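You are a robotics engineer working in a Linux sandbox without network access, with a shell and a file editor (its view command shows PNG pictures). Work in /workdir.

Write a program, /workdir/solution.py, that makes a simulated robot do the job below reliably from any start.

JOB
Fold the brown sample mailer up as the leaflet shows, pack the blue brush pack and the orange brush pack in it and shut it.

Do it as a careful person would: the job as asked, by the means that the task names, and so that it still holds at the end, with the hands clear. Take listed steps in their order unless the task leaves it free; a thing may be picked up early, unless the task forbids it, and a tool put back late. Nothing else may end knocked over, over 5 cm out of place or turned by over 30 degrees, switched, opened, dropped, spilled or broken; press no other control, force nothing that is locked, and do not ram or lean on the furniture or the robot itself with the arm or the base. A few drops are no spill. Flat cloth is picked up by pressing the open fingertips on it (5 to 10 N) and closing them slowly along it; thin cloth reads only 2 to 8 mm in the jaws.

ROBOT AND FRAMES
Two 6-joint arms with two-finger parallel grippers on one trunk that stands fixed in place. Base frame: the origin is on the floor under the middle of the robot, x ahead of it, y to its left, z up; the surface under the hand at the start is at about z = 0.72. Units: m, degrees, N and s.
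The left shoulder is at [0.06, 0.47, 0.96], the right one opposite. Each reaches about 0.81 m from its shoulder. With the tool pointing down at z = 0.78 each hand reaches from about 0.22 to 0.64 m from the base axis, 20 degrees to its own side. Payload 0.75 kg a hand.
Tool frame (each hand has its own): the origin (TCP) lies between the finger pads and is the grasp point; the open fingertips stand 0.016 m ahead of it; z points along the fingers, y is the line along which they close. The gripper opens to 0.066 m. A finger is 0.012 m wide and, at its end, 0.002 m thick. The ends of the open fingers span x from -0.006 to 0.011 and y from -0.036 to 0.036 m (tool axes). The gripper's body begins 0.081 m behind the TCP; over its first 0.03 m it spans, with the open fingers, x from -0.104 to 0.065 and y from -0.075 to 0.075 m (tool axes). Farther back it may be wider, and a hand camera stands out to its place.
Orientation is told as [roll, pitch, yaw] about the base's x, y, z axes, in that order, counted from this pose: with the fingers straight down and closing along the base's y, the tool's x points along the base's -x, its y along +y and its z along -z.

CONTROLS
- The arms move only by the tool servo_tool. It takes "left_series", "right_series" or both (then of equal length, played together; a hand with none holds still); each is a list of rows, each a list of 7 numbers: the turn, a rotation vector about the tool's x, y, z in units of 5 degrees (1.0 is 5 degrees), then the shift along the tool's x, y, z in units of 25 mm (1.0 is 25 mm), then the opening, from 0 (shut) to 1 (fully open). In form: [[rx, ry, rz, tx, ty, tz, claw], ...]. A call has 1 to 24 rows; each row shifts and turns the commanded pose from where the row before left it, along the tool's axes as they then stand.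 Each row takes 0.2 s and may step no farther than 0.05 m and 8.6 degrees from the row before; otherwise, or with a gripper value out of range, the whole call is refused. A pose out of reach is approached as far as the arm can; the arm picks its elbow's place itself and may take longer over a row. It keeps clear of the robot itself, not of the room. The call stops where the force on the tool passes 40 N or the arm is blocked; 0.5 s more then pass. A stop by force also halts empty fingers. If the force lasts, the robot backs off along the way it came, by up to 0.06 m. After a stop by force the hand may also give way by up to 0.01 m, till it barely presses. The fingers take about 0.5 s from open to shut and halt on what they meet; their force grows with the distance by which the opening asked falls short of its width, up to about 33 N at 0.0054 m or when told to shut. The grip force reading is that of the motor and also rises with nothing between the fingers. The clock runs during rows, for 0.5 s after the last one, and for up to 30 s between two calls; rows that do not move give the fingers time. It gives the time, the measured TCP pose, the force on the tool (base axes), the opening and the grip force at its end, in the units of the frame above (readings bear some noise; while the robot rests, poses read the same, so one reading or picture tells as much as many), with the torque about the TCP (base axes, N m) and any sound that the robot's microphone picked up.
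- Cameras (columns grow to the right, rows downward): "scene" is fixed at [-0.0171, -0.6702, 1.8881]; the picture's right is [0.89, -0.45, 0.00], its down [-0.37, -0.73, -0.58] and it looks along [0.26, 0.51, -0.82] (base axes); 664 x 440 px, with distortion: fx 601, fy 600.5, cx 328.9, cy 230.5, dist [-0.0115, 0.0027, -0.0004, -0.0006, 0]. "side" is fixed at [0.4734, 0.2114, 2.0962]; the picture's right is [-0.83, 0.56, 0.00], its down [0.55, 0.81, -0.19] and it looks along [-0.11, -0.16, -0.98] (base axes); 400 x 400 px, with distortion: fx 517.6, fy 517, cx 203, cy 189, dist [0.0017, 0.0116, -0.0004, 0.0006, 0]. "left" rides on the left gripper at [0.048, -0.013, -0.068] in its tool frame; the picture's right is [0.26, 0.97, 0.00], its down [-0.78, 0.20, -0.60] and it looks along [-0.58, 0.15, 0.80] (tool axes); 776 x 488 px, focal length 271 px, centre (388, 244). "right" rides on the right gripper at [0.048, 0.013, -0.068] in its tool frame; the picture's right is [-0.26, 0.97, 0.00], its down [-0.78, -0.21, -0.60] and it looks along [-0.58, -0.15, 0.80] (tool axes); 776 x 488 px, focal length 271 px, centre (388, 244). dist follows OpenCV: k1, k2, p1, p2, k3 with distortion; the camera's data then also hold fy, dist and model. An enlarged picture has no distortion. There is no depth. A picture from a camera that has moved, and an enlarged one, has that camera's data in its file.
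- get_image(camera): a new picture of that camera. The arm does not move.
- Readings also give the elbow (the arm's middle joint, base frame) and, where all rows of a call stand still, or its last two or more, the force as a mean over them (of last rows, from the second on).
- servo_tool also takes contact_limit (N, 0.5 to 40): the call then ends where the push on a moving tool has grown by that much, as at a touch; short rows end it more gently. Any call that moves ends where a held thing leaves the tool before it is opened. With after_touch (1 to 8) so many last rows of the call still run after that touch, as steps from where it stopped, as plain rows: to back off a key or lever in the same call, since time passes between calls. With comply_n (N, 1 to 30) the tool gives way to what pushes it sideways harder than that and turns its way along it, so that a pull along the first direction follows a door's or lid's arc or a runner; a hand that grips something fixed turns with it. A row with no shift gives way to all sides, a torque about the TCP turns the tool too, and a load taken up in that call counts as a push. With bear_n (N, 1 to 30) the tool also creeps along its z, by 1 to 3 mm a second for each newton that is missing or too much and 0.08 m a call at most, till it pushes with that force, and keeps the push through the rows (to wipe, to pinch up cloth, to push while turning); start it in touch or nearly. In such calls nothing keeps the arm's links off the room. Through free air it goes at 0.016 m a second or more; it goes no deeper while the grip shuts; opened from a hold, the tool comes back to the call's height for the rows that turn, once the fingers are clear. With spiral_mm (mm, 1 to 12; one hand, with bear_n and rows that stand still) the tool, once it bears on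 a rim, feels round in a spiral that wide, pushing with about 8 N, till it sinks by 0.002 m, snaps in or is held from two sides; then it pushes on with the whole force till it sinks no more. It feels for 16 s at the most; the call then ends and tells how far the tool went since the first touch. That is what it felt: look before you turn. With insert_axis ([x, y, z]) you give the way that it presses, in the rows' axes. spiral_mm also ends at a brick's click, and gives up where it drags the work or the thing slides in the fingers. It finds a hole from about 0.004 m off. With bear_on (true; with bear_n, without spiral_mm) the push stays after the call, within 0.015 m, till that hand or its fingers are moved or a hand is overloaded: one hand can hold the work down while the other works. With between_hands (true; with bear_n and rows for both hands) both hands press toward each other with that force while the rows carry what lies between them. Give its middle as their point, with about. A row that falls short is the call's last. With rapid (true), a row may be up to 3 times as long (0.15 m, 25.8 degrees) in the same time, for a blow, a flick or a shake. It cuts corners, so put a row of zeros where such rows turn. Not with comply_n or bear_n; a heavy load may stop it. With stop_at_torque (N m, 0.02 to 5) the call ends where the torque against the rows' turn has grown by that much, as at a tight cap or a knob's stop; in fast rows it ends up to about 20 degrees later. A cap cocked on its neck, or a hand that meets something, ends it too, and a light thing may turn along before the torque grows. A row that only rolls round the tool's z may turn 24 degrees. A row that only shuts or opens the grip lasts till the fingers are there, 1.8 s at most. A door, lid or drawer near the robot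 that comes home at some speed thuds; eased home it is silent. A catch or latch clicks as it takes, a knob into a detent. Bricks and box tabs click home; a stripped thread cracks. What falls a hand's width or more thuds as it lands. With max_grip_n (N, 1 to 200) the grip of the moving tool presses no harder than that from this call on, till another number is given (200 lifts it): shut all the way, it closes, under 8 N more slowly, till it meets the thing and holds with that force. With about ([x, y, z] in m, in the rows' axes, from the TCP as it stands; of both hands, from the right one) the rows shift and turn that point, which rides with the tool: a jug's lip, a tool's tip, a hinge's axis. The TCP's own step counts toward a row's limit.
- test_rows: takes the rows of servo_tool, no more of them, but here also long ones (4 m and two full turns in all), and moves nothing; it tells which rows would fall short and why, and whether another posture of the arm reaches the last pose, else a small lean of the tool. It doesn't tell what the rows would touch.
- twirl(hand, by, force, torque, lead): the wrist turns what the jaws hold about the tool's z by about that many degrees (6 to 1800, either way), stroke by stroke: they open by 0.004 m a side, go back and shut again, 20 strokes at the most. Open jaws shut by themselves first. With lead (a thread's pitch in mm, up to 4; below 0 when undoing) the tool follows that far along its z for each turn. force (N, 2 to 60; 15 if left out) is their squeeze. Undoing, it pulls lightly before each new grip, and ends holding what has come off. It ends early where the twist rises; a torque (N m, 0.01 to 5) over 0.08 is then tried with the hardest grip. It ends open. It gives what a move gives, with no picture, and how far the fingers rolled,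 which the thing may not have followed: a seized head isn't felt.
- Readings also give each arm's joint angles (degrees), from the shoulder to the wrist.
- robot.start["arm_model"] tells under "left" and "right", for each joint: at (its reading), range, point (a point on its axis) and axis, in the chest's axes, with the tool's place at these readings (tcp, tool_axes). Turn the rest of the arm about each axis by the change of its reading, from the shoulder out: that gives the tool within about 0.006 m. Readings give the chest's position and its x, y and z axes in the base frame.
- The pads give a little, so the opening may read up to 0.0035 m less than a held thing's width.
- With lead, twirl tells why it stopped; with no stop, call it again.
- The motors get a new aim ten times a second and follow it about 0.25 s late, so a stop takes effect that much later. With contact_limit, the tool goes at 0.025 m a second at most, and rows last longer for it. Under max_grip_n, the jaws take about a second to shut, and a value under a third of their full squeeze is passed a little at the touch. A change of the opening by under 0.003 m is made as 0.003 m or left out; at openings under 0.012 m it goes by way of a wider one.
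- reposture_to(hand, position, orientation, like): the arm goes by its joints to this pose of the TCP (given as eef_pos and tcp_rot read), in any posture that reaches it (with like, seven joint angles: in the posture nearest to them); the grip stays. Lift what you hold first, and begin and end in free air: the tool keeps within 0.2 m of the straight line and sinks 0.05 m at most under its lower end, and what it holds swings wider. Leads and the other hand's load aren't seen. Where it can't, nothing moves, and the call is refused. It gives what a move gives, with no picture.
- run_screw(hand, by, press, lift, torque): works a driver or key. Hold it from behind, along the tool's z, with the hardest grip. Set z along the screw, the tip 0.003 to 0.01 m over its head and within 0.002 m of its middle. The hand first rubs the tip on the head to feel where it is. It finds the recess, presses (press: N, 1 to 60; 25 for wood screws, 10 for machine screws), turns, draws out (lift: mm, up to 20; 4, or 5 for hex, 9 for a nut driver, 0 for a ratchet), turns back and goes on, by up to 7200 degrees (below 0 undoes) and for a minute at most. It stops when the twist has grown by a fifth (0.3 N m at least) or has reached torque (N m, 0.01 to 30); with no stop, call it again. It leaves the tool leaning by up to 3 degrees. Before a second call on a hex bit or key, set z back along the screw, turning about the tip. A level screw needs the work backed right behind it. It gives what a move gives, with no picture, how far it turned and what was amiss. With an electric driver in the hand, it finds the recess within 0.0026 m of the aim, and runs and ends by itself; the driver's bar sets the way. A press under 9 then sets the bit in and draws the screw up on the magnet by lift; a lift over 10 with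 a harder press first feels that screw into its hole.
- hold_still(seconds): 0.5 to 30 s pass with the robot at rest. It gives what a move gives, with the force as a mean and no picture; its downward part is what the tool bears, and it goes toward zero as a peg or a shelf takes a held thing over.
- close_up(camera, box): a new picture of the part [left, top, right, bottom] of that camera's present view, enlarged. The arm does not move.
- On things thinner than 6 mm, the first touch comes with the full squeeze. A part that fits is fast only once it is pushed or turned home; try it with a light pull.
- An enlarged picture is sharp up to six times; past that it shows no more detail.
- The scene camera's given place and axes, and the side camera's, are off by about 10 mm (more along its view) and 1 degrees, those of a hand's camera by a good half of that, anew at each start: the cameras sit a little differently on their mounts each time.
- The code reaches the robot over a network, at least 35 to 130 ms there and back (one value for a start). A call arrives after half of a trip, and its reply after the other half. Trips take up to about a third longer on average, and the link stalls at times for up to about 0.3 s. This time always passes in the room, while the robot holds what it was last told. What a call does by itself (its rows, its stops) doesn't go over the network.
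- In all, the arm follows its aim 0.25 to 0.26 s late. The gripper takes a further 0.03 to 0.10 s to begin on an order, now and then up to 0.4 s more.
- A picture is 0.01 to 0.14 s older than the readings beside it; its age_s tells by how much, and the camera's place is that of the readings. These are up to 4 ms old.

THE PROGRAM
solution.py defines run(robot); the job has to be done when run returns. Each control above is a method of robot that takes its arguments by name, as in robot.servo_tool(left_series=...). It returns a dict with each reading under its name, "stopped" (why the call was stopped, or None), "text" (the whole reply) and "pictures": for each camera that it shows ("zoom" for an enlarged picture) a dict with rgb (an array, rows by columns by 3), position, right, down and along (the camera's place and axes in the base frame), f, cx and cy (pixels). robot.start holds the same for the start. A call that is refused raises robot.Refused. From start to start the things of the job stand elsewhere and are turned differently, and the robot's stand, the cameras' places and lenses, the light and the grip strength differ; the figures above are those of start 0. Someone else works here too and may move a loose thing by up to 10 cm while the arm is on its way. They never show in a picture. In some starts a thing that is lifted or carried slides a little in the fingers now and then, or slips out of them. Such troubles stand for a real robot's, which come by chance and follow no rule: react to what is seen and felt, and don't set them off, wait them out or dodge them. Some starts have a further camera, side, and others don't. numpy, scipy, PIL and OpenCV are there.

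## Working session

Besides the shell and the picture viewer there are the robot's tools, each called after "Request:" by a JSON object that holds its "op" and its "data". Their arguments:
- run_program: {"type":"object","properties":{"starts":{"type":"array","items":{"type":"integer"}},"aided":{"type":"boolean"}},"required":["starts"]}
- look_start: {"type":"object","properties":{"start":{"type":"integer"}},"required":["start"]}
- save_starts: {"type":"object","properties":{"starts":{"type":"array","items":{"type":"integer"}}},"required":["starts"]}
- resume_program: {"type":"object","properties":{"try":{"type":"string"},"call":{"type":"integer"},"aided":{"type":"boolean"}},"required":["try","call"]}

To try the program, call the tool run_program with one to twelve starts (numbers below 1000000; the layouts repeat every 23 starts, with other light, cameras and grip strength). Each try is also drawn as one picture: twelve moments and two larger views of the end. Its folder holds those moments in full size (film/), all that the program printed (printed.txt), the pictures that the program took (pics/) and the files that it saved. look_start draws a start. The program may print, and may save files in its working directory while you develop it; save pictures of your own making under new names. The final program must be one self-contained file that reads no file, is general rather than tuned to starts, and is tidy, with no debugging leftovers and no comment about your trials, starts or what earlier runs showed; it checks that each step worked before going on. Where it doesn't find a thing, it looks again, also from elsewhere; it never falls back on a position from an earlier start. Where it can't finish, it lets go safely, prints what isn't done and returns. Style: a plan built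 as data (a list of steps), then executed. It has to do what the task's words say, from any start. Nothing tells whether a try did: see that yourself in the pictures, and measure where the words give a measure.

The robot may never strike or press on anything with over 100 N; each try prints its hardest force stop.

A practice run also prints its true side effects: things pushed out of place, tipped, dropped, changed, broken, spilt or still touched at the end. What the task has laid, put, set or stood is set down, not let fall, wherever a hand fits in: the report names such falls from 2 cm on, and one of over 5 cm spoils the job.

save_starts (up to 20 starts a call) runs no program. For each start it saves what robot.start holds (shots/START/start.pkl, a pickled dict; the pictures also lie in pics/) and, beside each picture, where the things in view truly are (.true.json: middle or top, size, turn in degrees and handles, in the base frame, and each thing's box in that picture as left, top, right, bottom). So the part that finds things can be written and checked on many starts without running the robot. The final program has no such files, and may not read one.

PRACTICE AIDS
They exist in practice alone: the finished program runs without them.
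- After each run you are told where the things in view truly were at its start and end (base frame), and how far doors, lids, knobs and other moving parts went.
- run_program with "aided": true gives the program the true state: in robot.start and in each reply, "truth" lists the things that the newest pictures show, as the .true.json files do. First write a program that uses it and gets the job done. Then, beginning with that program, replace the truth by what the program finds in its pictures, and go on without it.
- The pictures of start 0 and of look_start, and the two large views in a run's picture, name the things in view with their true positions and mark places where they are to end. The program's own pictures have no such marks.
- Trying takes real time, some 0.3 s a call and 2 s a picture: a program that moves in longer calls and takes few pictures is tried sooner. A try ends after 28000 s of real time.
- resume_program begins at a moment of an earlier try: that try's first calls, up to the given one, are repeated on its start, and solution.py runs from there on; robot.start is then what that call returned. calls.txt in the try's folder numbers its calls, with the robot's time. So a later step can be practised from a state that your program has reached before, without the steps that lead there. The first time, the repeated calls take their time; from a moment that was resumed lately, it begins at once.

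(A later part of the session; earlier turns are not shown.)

```bash
cd /workdir/dev && cat fit.py track.py packs.py rem.py go.py
```

```text
RAD=np.pi/180
def _carries():
    """which panels each hinge carries"""
    def line(n): return [n]+line(PANELS[n][0]) if n else []
    return np.array([[h in line(n) for h in HINGES] for n in NAMES])
CARRIES=_carries()
PIVOTS,AXES=[np.array([(*PANELS[n][i],0) for n in HINGES],float) for i in (1,2)]
def unpack(x): return x[:3]*[0.001,0.001,RAD],dict(zip(HINGES,x[3:]))
def state_of(b): return np.r_[pose_of(b)*[1000,1000,1/RAD],[b.ang[n] for n in HINGES]]
def edges_seen(view,pose,angles):
    """the edge points that a view shows: panel, place, pixel, outward normal, length in pixels, and whether on the outline; and the mask"""
    Rs,ts=panel_frames(angles); M,c=turned(pose); R=Rs[S_PANEL]; local=np.einsum('nij,nj->ni',R,S_POINT)+ts[S_PANEL]; W=local@M.T+c
    i=np.nonzero(view.free(W))[0]; W,R=W[i],M@R[i]; uv=view.pixels(W); shift=lambda D:view.pixels(W+D*0.001)-uv
    along=shift(np.einsum('nij,nj->ni',R,S_DIR[i])); length=np.linalg.norm(along,axis=1)+1e-9; normal=along[:,::-1]*[1,-1]/length[:,None]
    side=lambda D:np.sign((shift(D)*normal).sum(1))[:,None]
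    normal=normal*side(np.einsum('nij,nj->ni',R,S_OUT[i])); corner=W+R[:,:,2]*side(R[:,:,2])*THICK/2; at=view.pixels(corner); mask=silhouette(view,pose,angles)
    outer=(view.at(mask,at+2.5*normal)<0.3)&(view.at(mask,at+6*normal)<0.3); inner=~outer&(S_HINGE[i]<0)
    inner[inner]=~hidden(local[i[inner]],(view.p-c)@M,Rs,ts,S_PANEL[i[inner]],0.003); keep=outer|inner; W=np.where(outer[:,None],corner,W)[keep]
    return S_PANEL[i[keep]],W,view.pixels(W),normal[keep],5*length[keep],outer[keep],mask
def evidence(view,uv,normal,length,outer,offsets):
    """how much each point's normal looks like an edge at these offsets (px)"""
    step=offsets[1]-offsets[0]; line=uv[:,None]+normal[:,None]*np.r_[offsets-step/2,offsets[-1]+step/2][:,None]; e=np.zeros((len(uv),len(offsets)))
    e[outer]=np.diff((view.at(view.distance,line[outer],np.nan)/1.5).clip(-0.5,0.5),axis=1)
    along=(normal[:,::-1]*[1,-1]*length.clip(3,12)[:,None]/3)[~outer,None]; shade=np.mean([view.at(view.shade,line[~outer]+k*along,np.nan) for k in (-1,0,1)],axis=0)
    e[~outer]=(2.5*(abs(np.diff(shade,axis=1))-0.012*step)).clip(0,0.3*step)
    return np.nan_to_num(e).clip(0,1)
class Fit:
    """the state of the mailer that explains some views; with its tilt and each camera's small error"""
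    def __init__(s,views,prior,spread):
        s.views=views; s.cameras=[v.read for v in views]; s.prior=np.r_[prior,np.zeros(3+6*len(views))]
        s.spread=np.r_[spread,1,1,1,np.tile([0.2]*3+[0.7]*3,len(views))]
    def place(s,x):
        pose,angles=unpack(x); c=turned(pose)[1]; tilt=ex([*-x[19:21]*RAD,0])
        for v,(R,p),d in zip(s.views,s.cameras,x[22:].reshape(-1,6)): v.R,v.p=tilt@ex(-d[:3]*RAD)@R,c+tilt@(p-d[3:]/1000-c)-UPWARD*x[21]/1000
        return pose,angles
    def slopes(s,k,x,panel,W,uv,normal):
        """how far the points move along their normals with each part of the state"""
        v=s.views[k]; pose,angles=unpack(x); M,c=turned(pose); Rs,ts=panel_frames(angles); J=np.zeros((len(W),len(x)))
        g=np.c_[normal*v.f,-((uv-v.centre)*normal).sum(1)]@v.R.T/((W-v.p)@v.R[:,2])[:,None]; twist=np.cross(W-c,g)*RAD
        axes=np.einsum('nij,nj->ni',Rs[1:],AXES)@M.T; pivots=(np.einsum('nij,nj->ni',Rs[1:],PIVOTS/1000)+ts[1:])@M.T
        J[:,:3]=np.c_[g[:,:2]/1000,twist[:,2]]; J[:,3:19]=(twist@axes.T-g@np.cross(axes,pivots).T*RAD)*CARRIES[panel]
        J[:,19:22]=np.c_[twist[:,:2],g[:,2]/1000]; J[:,22+6*k:28+6*k]=np.c_[np.cross(W-v.p,g)*RAD,g/1000]
        return J
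    def doubt(s,x): return 5*np.log1p(((x-s.prior)/s.spread)**2/9).sum()
    def refine(s,x,widths):
        """draw the edges to the nearest ones in the pictures, looking ever more narrowly (px)"""
        for width in widths:
            pose,angles=s.place(x); offsets=np.linspace(-3,3,25)*width if width>3 else np.arange(-8,8.1); parts=[]
            for k,v in enumerate(s.views):
                panel,W,uv,normal,length,outer,_=edges_seen(v,pose,angles); weight=np.minimum(length/5,1)*np.where(outer,1,0.5*(width<7))
                parts.append((s.slopes(k,x,panel,W,uv,normal),evidence(v,uv,normal,length,outer,offsets),weight,outer))
            J,e,weight,outer=map(np.concatenate,zip(*parts)); dx=x*0
            for _ in range(8):
                near=e*np.exp(-0.5*((offsets-(J@dx)[:,None])/width)**2); found=near.sum(1); w=weight*found/(found+0.25)/(width+2)**2
                pull=10/9/(s.spread**2+(x+dx-s.prior)**2/9); info=J.T@(J*w[:,None])+np.diag(pull)
                dx=np.linalg.solve(info,J.T@(w*(near@offsets)/(found+1e-9))+pull*(s.prior-x))
            x=x+dx
        s.vague=np.linalg.inv(info)[:19,:19]
        return x
    def score(s,x,width=1.5):
        """how well a state agrees with the pictures and with what was expected"""
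        pose,angles=s.place(x); offsets=np.arange(-3,3.1)*width/1.5; total=-s.doubt(x); hits=[]
        for v in s.views:
            panel,W,uv,normal,length,outer,mask=edges_seen(v,pose,angles); weight=np.minimum(length/5,1); vote=v.vote[mask[::3,::3]>0]
            found=(evidence(v,uv,normal,length,outer,offsets)@np.exp(-0.5*(offsets/width)**2)).clip(0,1)
            total+=0.3*weight@np.where(outer,np.log((0.2+found)/0.45),np.log((0.5+found)/0.7))+0.01*vote.sum(); hits.append(found[outer]>0.4)
        s.hits=np.concatenate(hits)
        return total
    def scan(s,x,name):
        """the state with the best other angle of one hinge"""
        i=3+HINGES.index(name); trials=[np.r_[x[:i],a,x[i+1:]] for a in np.arange(-8,150,4.) if abs(a-x[i])>7]
        return max(trials,key=lambda t:s.score(t,3))
    def settle(s,x,hinges):
        """try other angles of these hinges, one by one"""
        for name in hinges: x=max([x,s.refine(s.scan(x,name),(4,2.5,1.5,1))],key=s.score)
        x=s.refine(x,(1,)); s.score(x); s.good=len(s.hits)>40 and s.hits.mean()>0.65
        return x
    def solve(s,hinges,*others):
        """the best state near the expected one, or near others"""
        starts=[np.r_[x,s.prior[len(x):]] for x in (s.prior,*others)]
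        return s.settle(max([s.refine(x,w) for x in starts for w in ((10,5,2.5,1.5,1),(20,14,7,3.5,2,1))],key=s.score),hinges)
    def search(s,hinges,*others):
        """the best state anywhere around the expected place"""
        def covers(x): pose,angles=unpack(x); return sum(v.vote[silhouette(v,pose,angles)[::3,::3]>0].sum() for v in s.views)
        s.place(s.prior); steps=np.arange(-120,121,20); shifts=np.pad(block(steps,steps,np.arange(-36,37,12)),((0,0),(0,16)))
        found=sorted(s.prior[:19]+shifts,key=covers)[-5:]
        return s.solve(hinges,*found,*[np.r_[found[-1][:3],x[3:]] for x in others])
def visible_edges(view,pose,angles):
    """the cut edges that this view shows against other parts of the mailer"""
    Rs,ts=panel_frames(angles); M,c=turned(pose); W=board_points(pose,angles,S_PANEL,S_POINT)
    return view.free(W)&(S_HINGE<0)&~hidden((W-c)@M,(view.p-c)@M,Rs,ts,S_PANEL,0.004)
def preview(b,h,q):
    """a small empty view from these joint angles, with what the robot would hide"""
    a=b.arm[h]; view=View(dict(rgb=np.zeros((163,259,3),np.uint8),f=271/3,cx=388/3,cy=244/3),*a.camera(q))
    for P in arm_parts(a,q)[:4]+arm_parts(b.arm[OTHER[h]]): view.fill(view.blind,P,1)
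    return view
def best_view(b,h,wanted,known,used):
    """the joint angles from which a picture tells most about the mailer's place and the wanted hinges"""
    a=b.arm[h]; x=state_of(b); pose,angles=unpack(x); points=lambda x:board_points(*unpack(x),S_PANEL,S_POINT); W=points(x)
    moves=np.stack([points(x+d)-W for d in np.eye(len(x))*0.1],1)/0.1; ahead=board_points(pose,angles,S_PANEL,S_POINT+S_DIR*0.001)
    targets=[b.c+UPWARD*0.03]+[W[S_PANEL==NAMES.index(n)].mean(0) for n in wanted]
    Q=viewpoints(b,h,targets,(0.16,0.2,0.25,0.3),400); Q=Q[(gaps(b,h,Q,66)>28)&np.all([np.abs(Q-q).max(1)>18 for q in [np.full(6,999)]+used],axis=0)][:140]; care=np.array([1,1,2]+[0.3*(n in wanted) for n in HINGES])**2; options=[]
    for q in Q:
        view=preview(b,h,q); uv=view.pixels(W); along=view.pixels(ahead)-uv; size=np.linalg.norm(along,axis=1)[:,None]+1e-9; normal=along[:,::-1]*[1,-1]/size
        mask=silhouette(view,pose,angles); outer=np.minimum(view.at(mask,uv+2.5*normal),view.at(mask,uv-2.5*normal))<0.3
        weight=visible_edges(view,pose,angles)*np.where(outer,1,0.3)*np.sqrt(np.minimum(size[:,0]/0.4,1))
        turns=np.stack([np.cross(d,W-view.p)*0.003 for d in np.eye(3)]+[W*0+d*0.0007 for d in np.eye(3)],1)
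        J=((view.pixels(W[:,None]+0.1*np.concatenate([moves,turns],1))-uv[:,None])*normal[:,None]).sum(-1)*10*weight[:,None]
        info=J.T@J+block_diag(known,np.eye(6)); spread=np.linalg.inv(info)[:-6,:-6]
        options.append(np.sqrt(care@np.diag(spread))+0.0012*np.abs((q-a.qg)*[2,2,2,1,1,1]).max())
    if not options: raise Short('the %s camera finds no viewpoint'%h)
    return Q[np.argmin(options)]
def gaze(b,h,P,distances,earlier=()):
    """take a picture from where the hand's camera looks down on most of these points, away from earlier views"""
    a=b.arm[h]; Q=viewpoints(b,h,[P.mean(0)],distances,600); Q=Q[gaps(b,h,Q,66)>(30 if a.shots else 50)][:200]; worth=[]
    for q in Q:
        view=preview(b,h,q); apart=min([np.linalg.norm(view.p-v.p) for v in earlier]+[0.15])
        worth.append(100*view.shows(P,pose_of(b),b.ang).mean()+40*unit(view.p-P.mean(0))[2]+200*apart-0.04*np.abs((q-a.qg)*[2,2,2,1,1,1]).max())
    for q in Q[np.argsort(worth)[::-1][:4]]:
        try: travel(b,h,q,66)
        except Short: continue
        return snap(b,h)
    raise Short('the %s camera finds no viewpoint'%h)
def patch(centre,half,height=TABLE):
    """a grid of points round a place"""
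    return block(*[c+np.linspace(-r,r,7) for c,r in zip(centre,half)],[height])
def latched_hinges(b): return [k+h[0].upper() for h in b.latched for k in ('outer','top','inner','fear','bear')]+['front','back']*bool(b.latched)
def spreads(b,wanted=()):
    """how far the state may lie from the expected one"""
    loose=dict(back=7,front=4,bearL=5,bearR=5)
    return np.r_[6,6,3,[1 if n in latched_hinges(b) else 10 if n in wanted else loose.get(n,3) for n in HINGES]]
def look(b,h,*wanted,views=1):
    """take pictures till the mailer's place and the wanted hinges are known"""
    prior,spread=state_of(b),spreads(b,wanted); known=np.diag(1/spread**2); seen,used=[],[]; b.wanted=wanted
    free=sorted((n for n in HINGES if n not in latched_hinges(b)),key=lambda n:n not in wanted); before=np.r_[prior[:3],b.seen[3:]]; found=False
    limits=np.r_[1.5,1.5,0.8,[2.2 if n in wanted and n in free and not n.startswith(('top','inner','lid')) else 99 for n in HINGES]]
    for _ in range(views+3):
        used.append(best_view(b,h,wanted,known,used))
        try: travel(b,h,used[-1],66)
        except Short: continue
        seen.append(snap(b,h)); fit=Fit(seen,prior,spread); x=fit.solve(free,before,*[b.seen]*found)
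        if not fit.good:
            seen.append(gaze(b,h,patch(b.c,(0.18,0.22),TABLE+0.04),(0.4,0.46,0.52),seen)); spread[:3]=60,60,20
            fit=Fit(seen,prior,spread); x=fit.search(free,before)
        b.verdict(fit,x,wanted)
        if not fit.good: continue
        pose,b.ang=unpack(x); set_pose(b,pose); b.seen=x[:19]; known=np.linalg.inv(fit.vague); found=True
        if len(seen)>=views and (np.diag(fit.vague)<limits**2).all(): break
    if not found: raise Short('the mailer is not to be seen')
def glance(b,h):
    """make sure, from where the hand is, that the mailer is still in its place"""
    b.wanted=('glance',); prior=state_of(b); fit=Fit([snap(b,h)],prior,spreads(b)); x=fit.solve(()); b.verdict(fit,x,())
    if len(fit.hits)>40 and (fit.hits.mean()<0.5 or (abs(x[:3]-prior[:3])>[6,8,4]).any()): raise Short('the mailer has been moved')
from collections import namedtuple
FLAT,ON_EDGE=np.array([19,67.5,9]),np.array([9,67.5,19])
Pack=namedtuple('Pack','centre axes half')
def pack_corners(pack): return pack.centre+block(*[(-r,r) for r in pack.half])@pack.axes.T/1000
def pack_outline(view,name):
    """the convex outline (px) of the largest patch of a pack's colour on the table, or None"""
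    colour=view.colour[name]; count,labels=cv2.connectedComponents(cv2.dilate(colour,np.ones((7,7)))); best=(0.0006,None)
    for i in range(1,count):
        uv=np.argwhere((labels==i)&(colour>0))[:,::-1].astype(np.int32)
        if len(uv)<60: continue
        hull=cv2.convexHull(uv)[:,0]; P=view.ground(hull,TABLE+0.018)[:,:2]; area=cv2.contourArea(P.astype(np.float32)); x,y=P.mean(0)
        if best[0]<area<0.02 and 0.17<x<0.75 and -0.48<y<0.42: best=area,hull
    return best[1]
def rim_of(pack,eye):
    """points (mm, the pack's own axes) on the edges of a pack's outline as seen from an eye"""
    e=(eye-pack.centre)@pack.axes*1000; P=[]
    for k in range(3):
        i,j=(k+1)%3,(k+2)%3
        for si,sj in ((1,1),(1,-1),(-1,1),(-1,-1)):
            if (si*e[i]>pack.half[i])!=(sj*e[j]>pack.half[j]):
                u=np.arange(2.5-pack.half[k],pack.half[k]-2,4); P.append(np.roll(np.c_[u,0*u+si*pack.half[i],0*u+sj*pack.half[j]],k,axis=1))
    return np.vstack(P)
def fit_pack(b,views,name):
    """the place of a pack that fits its outlines in these views, or None"""
    outlines=[(v,o) for v in views for o in [pack_outline(v,name)] if o is not None]; maps=[]; best=(0,None)
    if not outlines: return None
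    for v,o in outlines: maps.append(distance_map(cv2.fillConvexPoly(np.full(v.blind.shape,-1,np.float32),o,1)))
    ground=max((v.ground(o,TABLE+0.018)[:,:2].astype(np.float32) for v,o in outlines),key=cv2.contourArea); middle,size,turn=cv2.minAreaRect(ground)
    for half,roll in ((FLAT,0),(ON_EDGE,0),(FLAT,30),(FLAT,-30)):
        rest=np.array([*middle,TABLE+0.003+half[2]/1000]); flat=ex([0,0,np.radians(turn+90*(size[0]>size[1]))]); x=np.array([0,0,abs(roll)/4,0,roll,0.])
        pose=lambda x:Pack(rest+x[:3]/1000,flat@ex(x[3:]*RAD),half)
        for scale in (8,3,1):
            pack=pose(x); rims=[rim_of(pack,v.p) for v,_ in outlines]; at=lambda pack,P:pack.centre+P@pack.axes.T/1000
            rims=[P[v.shows(at(pack,P),pose_of(b),b.ang)] for (v,_),P in zip(outlines,rims)]
            misfit=lambda x:np.concatenate([v.at(m,v.pixels(at(pose(x),P)),20) for (v,_),m,P in zip(outlines,maps,rims)])
            if sum(map(len,rims))<15: break
            x=least_squares(lambda u:np.r_[misfit(u-100),(u-100)/[20,20,1,1,1,20]],x+100,loss='cauchy',f_scale=scale,diff_step=1e-3,max_nfev=25).x-100
        else:
            r=misfit(x); worth=np.exp(-r**2/8).mean()-0.002*(abs(x[3:5]).max()+20*(half is ON_EDGE))
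            if worth>best[0]: best=worth,pose(x)
    b.note('   %s fit %.2f'%(name,best[0]))
    return best[1] if best[0]>0.45 else None
def locate_pack(b,h,name,near):
    """look for a pack near a place, then all over the table, and from two sides once it is seen"""
    places=[(near,(0.12,0.12)),((0.42,-0.2),(0.2,0.25)),(b.c,(0.05,0.08)),((0.42,0.1),(0.2,0.25))]; seen=[]; b.wanted=(name,)
    for centre,half in places:
        seen.append(gaze(b,h,patch(centre,half,TABLE+0.02),np.array([0.2,0.26,0.32])+half[1]*0.7,seen)); pack=fit_pack(b,seen[-1:],name)
        if pack:
            views=seen[-1:]+[gaze(b,h,pack.centre+(pack_corners(pack)-pack.centre)*1.15,(0.18,0.22,0.26),seen[-1:])]; pack=fit_pack(b,views,name)
            if pack: return pack
    raise Short('the %s is not to be seen'%name)
def tray_in(view):
    """the best place for the black tray in a view, the share that matches and the share in view"""
    P=block(np.arange(0.3,0.62,0.01),np.arange(-0.35,0.05,0.01),[TABLE]); table=np.percentile(view.at(view.shade,view.pixels(P[view.free(P)])),70)
    packs=cv2.dilate(sum(view.colour.values()),np.ones((9,9))); mask=np.where(packs>0,1.3,view.shade<table-0.4)
    return locate(view,mask,[np.array([(-85,-95),(85,-95),(85,95),(-85,95)])],TABLE+0.006,(0.47,-0.2),0.2,np.radians(np.arange(-90,90,3)))
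def locate_tray(b):
    """find the black tray with the right hand's camera"""
    seen=[]; b.wanted=('tray',)
    for _ in range(4):
        seen.append(gaze(b,'right',patch(b.tray,(0.16,0.18)),(0.38,0.44,0.5),seen)); pose,match,share=tray_in(seen[-1]); b.note('   tray %s %.2f %.2f'%(pose,match,share))
        if match>0.7:
            b.tray=pose
            if share>0.75: return
    raise Short('the tray is not to be seen')
class Counted:
    def __init__(s,r,n): s.__dict__.update(r=r,n=n)
    def __getattr__(s,k):
        v=getattr(s.r,k)
        if k in('start','Refused'): return v
        def f(**kw): s.n+=1; return v(**kw)
        return f
def run(robot):
    import base64,traceback,sys,time
    real=sys.stdout; sys.stdout=open('log.txt','w',buffering=1)
    try: run2(robot)
    finally: sys.stdout=real
def run2(robot):
    import base64,traceback,time
    t0=time.time()
    r=Counted(robot,0); b=Rig(r)
    if STATE:
        n,d,arms=pickle.loads(base64.b64decode(STATE)); r.n=n; b.__dict__.update(d)
        for h in HANDS: b.arm[h].__dict__.update(arms[h])
        b.take(robot.start)
    try:
        for i in range(FROM,min(TO,len(STEPS))):
            st=STEPS[i]; b.tag=i; print('==',i,st.what,b.last['clock'],r.n,'real %.0f'%(time.time()-t0)); assert attempt(b,st),'gave up'
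            pickle.dump((r.n,{k:v for k,v in b.__dict__.items() if k not in('r','arm','last')},{h:b.arm[h].__dict__ for h in HANDS}),open('st%d.pkl'%(i+1),'wb'))
    except Exception as e:
        print(type(e).__name__,e,[(f.name,f.lineno) for f in traceback.extract_tb(e.__traceback__)][1:])
        if hasattr(b,'c'): b.note('fail',*HANDS)
    print('end',b.last['clock'],r.n,'real %.0f'%(time.time()-t0))
"""go.py start|rundir from to [shot-from] [extra files]: build solution.py for a remote test"""
import sys,base64,pickle,glob
w,a,z=sys.argv[1],int(sys.argv[2]),int(sys.argv[3]); shot=int(sys.argv[4]) if len(sys.argv)>4 else a; st=''; start=w
if a:
    d=glob.glob(f'/workdir/runs/{w}*')[0]; f=glob.glob(f'{d}/**/st{a}.pkl',recursive=True)[0]; raw=open(f,'rb').read(); st=base64.b64encode(raw).decode(); start=d.split('start')[-1]; print('resume',d,'call',pickle.loads(raw)[0])
src=''.join(open(f'/workdir/dev/{f}.py').read()+'\n' for f in ['lib0','kin','model','motion','plan','see','look','fit','track','packs','steps']+sys.argv[5:]+['rem'])
open('/workdir/solution.py','w').write(src+f'STATE={st!r}; FROM={a}; TO={z}; SHOT={shot}; START={int("".join(c for c in start if c.isdigit()))}\n')
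```

```bash
cd /workdir/dev && sed -n 1,170p steps.py
```

```text
HOME={'left':np.array([5,-15,105.]),'right':np.array([30,-5,95.])}
def radial(h,p): return unit([p[0]-0.06,p[1]-0.47*SIDE[h],0])
def home(b,*hands):
    for h in hands: travel(b,h,np.r_[HOME[h],b.arm[h].qg[3:]])
BODY=np.array([(x,y,-70) for x in (-30,30) for y in (-76,76)]+[(-104,y,-85) for y in (-24,24)]+[(66,y,-72) for y in (-27,27)]+[(x,y,-130) for x in (-35,35) for y in (-40,40)])/1000
def approach(b,rise=90,back=0,**goals):
    for h,(p,R,width,q) in goals.items(): travel(b,h,b.arm[h].joints(p-R[:,2]*back/1000+UPWARD*rise/1000,R,q),width)
    b.move(step=0.02,free=True,**{h:[(w[0]-w[1][:,2]*back/1000,w[1],w[2])]*(back>0)+[w] for h,w in goals.items()})
def leave(b,*hands,rise=90,back=0):
    for h in hands: b.arm[h].bear=np.zeros(3)
    b.move(step=0.02,**{h:[b.here(h,back=back)]*(back>0)+[b.here(h,(0,0,rise),back)] for h in hands})
def outline(angles,below=0.035):
    Rs,ts=panel_frames(angles); P=np.einsum('nij,nj->ni',Rs[S_PANEL],S_POINT)+ts[S_PANEL]
    return P[(S_HINGE<0)&(P[:,2]<below),:2]
def pose_of(b): return np.array([*b.c[:2],rv(b.M)[2]])
def set_pose(b,pose): b.c=np.array([*pose[:2],TABLE]); b.M=ex([0,0,pose[2]])
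def tray_gap(b,P):
    q=(P-b.tray[:2])@ex([0,0,b.tray[2]])[:2,:2]
    return np.linalg.norm(np.maximum(abs(q)-[0.085,0.095],0),axis=1).min()
def find_place(b,P,best,scale,front=0.1,suits=lambda pose:True,apart=0.016):
    """the clear place for an outline that is nearest to the best one, and a way there"""
    start=pose_of(b); floor=np.array(PANELS['floor'][3])/1000; gap=min(apart-0.001,tray_gap(b,placed(P,start))-0.002)
    grid=np.stack(np.meshgrid(np.arange(0.29,0.47,0.005),np.arange(-0.04,0.36,0.01),np.arange(-40,21,2)),-1).reshape(-1,3)
    for goal in grid[np.argsort((((grid-best)/scale)**2).sum(1))]*[1,1,np.pi/180]:
        Q=placed(P,goal)
        if min(Q[:,0].min(),goal[0]-front*np.cos(goal[2]))>0.178 and Q[:,0].max()<b.span[1]+0.003 and placed(floor,goal)[:,0].min()>b.span[0]-0.015 and tray_gap(b,Q)>apart and tray_gap(b,placed(P*0.5,goal))>0 and suits(goal): break
    else: raise Short('no place for the mailer')
    for y in np.arange(goal[1],0.4,0.01):
        via=np.array([goal[0],y,goal[2]])
        if all(tray_gap(b,placed(P,start+(via-start)*u))>gap for u in np.linspace(0,1,15)): break
    return [p+(q-p)*u for p,q in ((start,via),(via,goal)) for u in np.arange(1,7)/6 if np.abs(q-p).max()>1e-3]
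def carry(b,h,way):
    p,R=b.arm[h].goal; p,R=(p-b.c)@b.M,b.M.T@R; turns=[ex([0,0,w[2]]) for w in way]
    b.norec=True
    if way: b.move(step=0.015,ang=3,**{h:[(np.array([*w[:2],TABLE])+M@p,M@R,0) for w,M in zip(way,turns)]}); set_pose(b,way[-1])
    b.norec=False; b.note('carried to %s'%(pose_of(b)*[1,1,57.3]).round(3),h)
def note_room(b):
    x=placed(outline({}),pose_of(b))[:,0]; b.span=x.min(),x.max()+0.008; b.leaflet=x.max()+0.015,b.c[1]
def survey(b):
    b.ang=dict.fromkeys(HINGES,0); b.tray=np.array([0.45,-0.18,0])
    for h in HANDS: b.swing(h,np.r_[HOME[h],0,90,45]); b.jaws(h,66)
    if OFFLINE: b.look(); t=b.T['black sample tray']; b.tray=np.array([*t['centre'][:2],np.radians(t['yaw'])]); return note_room(b)
    view=scene_view(b); pose,match,share=locate(view,view.brown,OUTLINES,TABLE,(0.39,0.19),0.18,np.radians(np.arange(-60,61,3)),0.006)
    print('scene',pose*[1,1,57.3],match,share); set_pose(b,pose); note_room(b); b.places=[pose]
    for h in HANDS: gather(b,h,7); note_room(b); home(b,h); b.compare()
    b.tray=np.array([*(np.array(b.T['blue brush pack']['centre'])+b.T['orange brush pack']['centre'])[:2]/2,np.radians(b.T['blue brush pack']['yaw']-90)])
def recalibrate(b):
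    if OFFLINE: return home(b,*HANDS)
    b.places.append(pose_of(b)); home(b,'left')
    for h in HANDS[::-1]: gather(b,h,5); home(b,h); b.compare()
def hold(b,force,rise=90,**goals):
    approach(b,rise,**goals); b.settle(*goals,tol=0.002)
    b.move(step=0.003,**{h:[b.here(h,(0,0,-4))] for h in goals}); b.press(**{h:(0,0,-force) for h in goals})
def astride(b,hinge,out,r,a,w,z=0,most=8):
    """a station with one fingertip behind a hinge and the hand rolled away from the panel"""
    hinge,out=np.array([*hinge,0.]),np.array([*out,0.])
    return leaned(b,hinge+out*r+UPWARD*(2.7+2*sin(max(a,0))+z),UPWARD*cos(a)-out*sin(a),-out*cos(a)-UPWARD*sin(a),w,dict.fromkeys(('front','fearL','fearR'),0),most=most,scale=8)
def unbite(b,h):
    a=b.arm[h]; a.goal=a.pose; a.qg=a.q.copy(); a.bear=np.zeros(3); a.claw=max(0,a.width-2)
    b.move(**{h:[b.here(h,(0,0,2)),b.here(h,(0,0,5)),b.here(h,(0,0,9),0,min(66,a.claw+9)),b.here(h,(0,0,14),8,66),b.here(h,(0,0,18),22,66)]}); b.note('let go',h)
def lever(b,h,hinge,out,length,top=48,most=8):
    """stand one fingertip behind a flat panel's hinge, squeeze its free edge with the other and roll the hand"""
    r=-2.5; wide=length+4-r; lean=-np.degrees(2.5/wide); at=lambda *v:astride(b,hinge,out,r,*v,most=most)
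    way=steer(b,h,[at(lean,wide,5),at(lean,wide,-0.5)]+[at(a,length-r-1) for a in np.linspace(0,top,5)[1:]],rigid=True)
    approach(b,rise=60,**{h:way[0]}); b.settle(h); b.move(step=0.002,**{h:way[1:2]})
    b.press(tries=1,**{h:(0,0,-20)}); b.note('pressed',h); b.jaws(h,0,18); b.note('bite',h)
    b.move(step=0.004,ang=2,kw={'resume':False},**{h:[(p,R,0,q) for p,R,_,q in way[2:]]}); b.note('rolled',h); b.wait(2); unbite(b,h)
def crimp(b,h,hinge,out,length,route,top=40,most=8):
    """close the jaws astride a lifted panel till it stands pinched between them"""
    a=b.arm[h]; r=-2; rolls=np.linspace(0,top,5); wide=min(66,length*cos(b.ang['front'])+10)
    way=steer(b,h,[astride(b,hinge,out,r,0,wide,z,most) for z in (35,5)]+[astride(b,hinge,out,r,t,wide,0,most) for t in rolls]+carried(b,astride(b,hinge,out,r,0,0,0,most),route[2::3])+carried(b,astride(b,hinge,out,r,42,0,0,most),route[-1:]),rigid=True)
    approach(b,rise=40,**{h:way[0]}); b.move(free=True,**{h:way[1:2]}); b.settle(h); b.move(step=0.002,**{h:way[2:3]}); b.press(tries=1,**{h:(0,0,-8)}); b.note('pressed',h)
    def opened(w,width): p,R=w[:2]; return p-R[:,1]*np.sign(R[:,1]@b.M@[*out,0])*(wide-width)/2000,R,width
    for w in way[2:7]:
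        while True:
            was=a.width; b.move(step=0.004,ang=3,kw={'resume':False,'max_grip_n':25},**{h:[opened(w,max(0,was-9))]}); b.note('crimp',h)
            if a.width<6: b.jaws(h,0,30); b.move(**{h:[opened(way[2],0)]}); return True
            if a.width>was-3: break
    b.wait(2); unbite(b,h); return False
def nudge(b,h,far):
    """push the flat blank away from the robot by its thumb notch"""
    at=lambda X,z:leaned(b,np.array([X,0,z]),np.array([sin(24),0,cos(24)]),np.array([0,1.,0]),0,{},most=8)
    way=steer(b,h,[at(-115,8),at(-115,1),at(-109+far,1)],rigid=True)
    approach(b,rise=60,**{h:way[0]}); b.settle(h,tol=0.002); b.move(step=0.003,**{h:way[1:2]}); b.press(tries=1,**{h:(0,0,-3)}); b.note('down',h)
    b.move(step=0.004,**{h:[b.here(h,(6+far,0,0))]}); b.note('nudged',h); b.move(**{h:[b.here(h,(-3,0,4))]}); leave(b,h,rise=60); b.c=b.c+b.M[:,0]*far/1000; look(b,h,views=1)
def front_wall(b):
    h='left'; Y=-42 if pose_of(b)[2]>0 else 42; notch=(-51.5,0),(-1,0)
    for attempt in range(3):
        lack=max(0.181-(p[:,None]+BODY@R.transpose(0,2,1))[...,0].min(1).max() for p,R,*_ in (astride(b,*notch,-2.5,-2.5,60),astride(b,(-51.5,Y),(-1,0),-2,0,66)))
        if lack>0: nudge(b,h,min(1000*lack+4,18))
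    b.span=b.span[0],max(b.span[1],placed(outline({}),pose_of(b))[:,0].max()); route=lambda:find_place(b,outline({'front':85}),(0.335,0.18,-2),(0.02,0.03,4),0.145)
    for attempt in range(6):
        if b.ang['front']<14: lever(b,h,*notch,53.5,most=16)
        elif crimp(b,h,(-51.5,Y),(-1,0),62.4,route(),most=8): break
        leave(b,h,rise=50); look(b,h,'front',views=1)
    else: raise Short('front wall')
    b.note('pinched',h,az=90,el=10); b.arm[h].bear=np.array([0,0,-1.])
    carry(b,h,route()); b.arm[h].bear=np.array([0,0,-6.])
    b.c=b.c+b.M[:,0]*(b.finger(h,(1,0,0))[0]+50.2)/1000
    way=steer(b,h,[astride(b,(-51.5,Y),(-1,0),*v) for v in ((-2,0,3),(-2,0,50),(-4,0,56,6),(-19,0,66,6),(-19,0,66),(-19,0,40),(-19,10,26),(-19,26,21),(-19,44,11))],holding=True)
    b.move(**{h:way[:2]}); b.arm[h].bear=np.zeros(3); b.move(step=0.006,**{h:way[2:5]}); b.press(tries=1,**{h:(0,0,-10)})
    b.move(step=0.006,ang=3,kw={'max_grip_n':28},**{h:way[5:]}); b.note('over',h,az=90,el=10); b.wait(4)
    b.move(**{h:way[:4:-1]}); b.arm[h].bear=np.zeros(3); b.note('off',h)
    leave(b,h,rise=110); b.ang['front']=80; look(b,h,'front')
def pin(b):
    """pin the flat blank to the table with the right hand"""
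    hold(b,12,right=b.tip((20,-203,9),(0.2,-0.55,0.8),(0,1,0))+(np.array([50,40,90,0,60,0]),))
def lift_ear(b): h='left'; lever(b,h,(80,90),(0,1),48,44); leave(b,h,rise=100); look(b,h,'bearL',views=1)
def raise_back(b):
    h='left'; out=(1,0,0); fork=lambda a,d,z,up,w=66:b.on('bearL',{'bearL':a},(97,90+d,z),(sin(15),cos(15)*cos(up),cos(15)*sin(up)),out,w,(0,0,-1))
    w=fork(15,68,-9,28); approach(b,**{h:w+(ik(h,*w[:2],True),)}); b.settle(h); b.note('before',h)
    b.move(step=0.006,**{h:[fork(18,36,-6,26),fork(32,34,-3,14),fork(46,30,-1.5,0),fork(46,16,-1.5,0),fork(46,16,-1.5,0,14)]})
    b.jaws(h,0,28); b.note('ear gripped',h); b.arm[h].bear=np.array([0,0,-2.])
    roll=lambda th:b.on('bearL',{'back':th,'bearL':np.interp(th,[0,45,85],[46,33,0])},(97,106,0),(sin(15),cos(15),0),out)
    if b.arm[h].width>1.2: b.move(**{h:[roll(th) for th in np.linspace(0,104,15)[1:]]}); b.note('roll',h); b.wait(2); b.move(**{h:[roll(th) for th in (90,80,70,60)]}); b.ang.update(back=52,bearL=12)
    b.arm[h].bear=np.zeros(3); b.jaws(h,40); b.note('rest',h); leave(b,h,back=40,rise=60); look(b,h,'back','bearL',views=1)
def press_back(b):
    h='left'; out=(1,0,0); under=(0,0,-1); deep=lambda th,y=81,w=0:b.on('back',{'back':th},(105,y,0),(sin(25),cos(25),0),out,w)
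    th=b.ang['back']; w=deep(th,150,44); approach(b,rise=40,**{h:w+(ik(h,*w[:2],True),)}); b.move(**{h:[deep(th,81,44)]}); b.jaws(h,0,28); b.note('wall gripped',h); b.arm[h].bear=np.array([0,0,-2.])
    b.move(**{h:[deep(t) for t in np.linspace(th,120,9)[1:]]}); b.note('roll',h,az=90,el=30)
    def push(th,r,u):
        lag=u*(th-112); n=np.array([-sin(lag),0,-cos(lag)]); rad=np.array([cos(lag),0,-sin(lag)])
        return b.on('back',{'back':th},(51.5+r,81,-1.35),rad*sin(25+5*u)+np.array([0,cos(25),0])+n*0.15*u,rad,3+u*47,under)
    b.move(step=0.003,**{h:[push(122,53,0.5),push(124,52,1)]}); b.note('open',h,az=90,el=5)
    b.move(step=0.004,**{h:[push(130,49,1),push(136,47,1),push(141,46,1)]}); b.note('push',h)
    b.press(**{h:b.M@[-4,0,-11]}); b.note('pressed',h,az=90,el=5); b.wait(4); b.arm[h].bear=np.zeros(3)
    back=lambda th:b.on('back',{'back':th},(98,81,-1.35),(sin(25),cos(25),-0.1),out,50,under)
    b.arm[h].claw=55; b.move(**{h:[w[:2]+(55,) for w in (push(126,46,1),back(112),back(100),back(88),back(75))]}); b.note('off',h)
    leave(b,h,back=80); b.ang.update(back=80,bearL=6); look(b,h,'back','lid','front')
def front_grip(b,h,angle,width):
    """a station for holding the front wall near its end"""
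    s=SIDE[h]; leans=[(t,m) for t in range(4,37,8) for m in (s,-s)]; a=max(angle,84); Y=-18 if b.ang['wing'+h[0].upper()]>45 else 56
    ws=[b.tip(point('front',{'front':angle},(-95.5-0.45*max(t-20,0),s*(Y-0.25*max(t-20,0)),0)),(-cos(t)*cos(a),s*sin(t),cos(t)*sin(a)),(0,m,0),width) for t,m in leans]
    return np.array([w[0] for w in ws]),np.array([w[1] for w in ws]),width,{'front':0},(),np.array([((t-20)/10)**2+4*(m!=s) for t,m in leans])
def tipped(b,station):
    """what a station becomes when the mailer is tipped up about its back edge"""
    p,R=station[:2]; edge=b.c+b.M@[0.0515,0,0]; turn=ex(b.M[:,1]*np.radians(18))
    return edge+(p-edge)@turn.T,turn@R
def reaches(b,h,stations,pose,spare=4):
    """whether one of the stations' poses serves at all of them with the mailer at this place"""
    return np.min([room(b,h,*carried(b,st,[pose])[0][:2])[1] for st in stations],axis=0).max()>spare
def take_front(b,h,route=()):
    """hold the mailer by its front wall, clear of where it and the lid's flaps will go"""
    grip=front_grip(b,h,88,0); end=route[-1] if route else pose_of(b)
    later=[(*grip[:3],{'front':0,'lid':6,'tuck':112 if b.ang['tuck']<50 else 70},(),0)] if len(b.latched)==2 else carried(b,grip,route[2::3])+carried(b,tipped(b,grip),[end])
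    way=steer(b,h,[front_grip(b,h,b.ang['front'],30),grip]+later,rigid=True)
    approach(b,rise=60,back=30,**{h:way[0]}); b.jaws(h,0); b.note('front gripped',h)
    if not 1<b.arm[h].width<7: raise Short('the front wall is not in the jaws')
    b.arm[h].bear=np.array([0,0,-2.]); b.move(**{h:way[1:2]}); b.ang['front']=88; b.holder=h
def bear_down(b,h,force=10): b.arm[h].bear=np.array([0,0,-force]); b.move(**{h:[b.here(h)]})
def let_go(b):
    h='right' if b.holder=='pin' else b.holder; b.arm[h].bear=np.zeros(3)
    if b.holder=='pin': leave(b,h)
    else: b.move(**{h:[b.here(h,width=30)]}); leave(b,h,back=40,rise=80); b.ang['front']=84
    home(b,h); b.holder=None
def hold_by(b,holder):
    """change over to this way of holding the mailer"""
    if b.holder==holder: return
    if b.holder: let_go(b)
    if holder=='pin': pin(b); b.holder=holder
    elif holder:
        home(b,OTHER[holder]); look(b,holder,'front',views=1); take_front(b,holder); bear_down(b,holder); look(b,OTHER[holder],'back',views=1)
def both_reach(b):
    grips={g:[front_grip(b,g,74,30),front_grip(b,g,88,0)] for g in HANDS}
    return lambda pose:all(reaches(b,g,v+[tipped(b,v[1])],pose) for g,v in grips.items())
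def bring_near(b):
    h='left'; route=find_place(b,outline(b.ang),(0.345,0.12,0),(0.03,0.03,8),0.14,both_reach(b)); take_front(b,h,route); carry(b,h,route); bear_down(b,h); look(b,OTHER[h],'back','bearR',views=1)
def ear(b,h,name):
    s=SIDE[h]; e=1 if name=='back' else -1; panel=name[0]+'ear'+h[0].upper(); start=b.ang[panel]
    def at(a,gap=0,rise=0):
```

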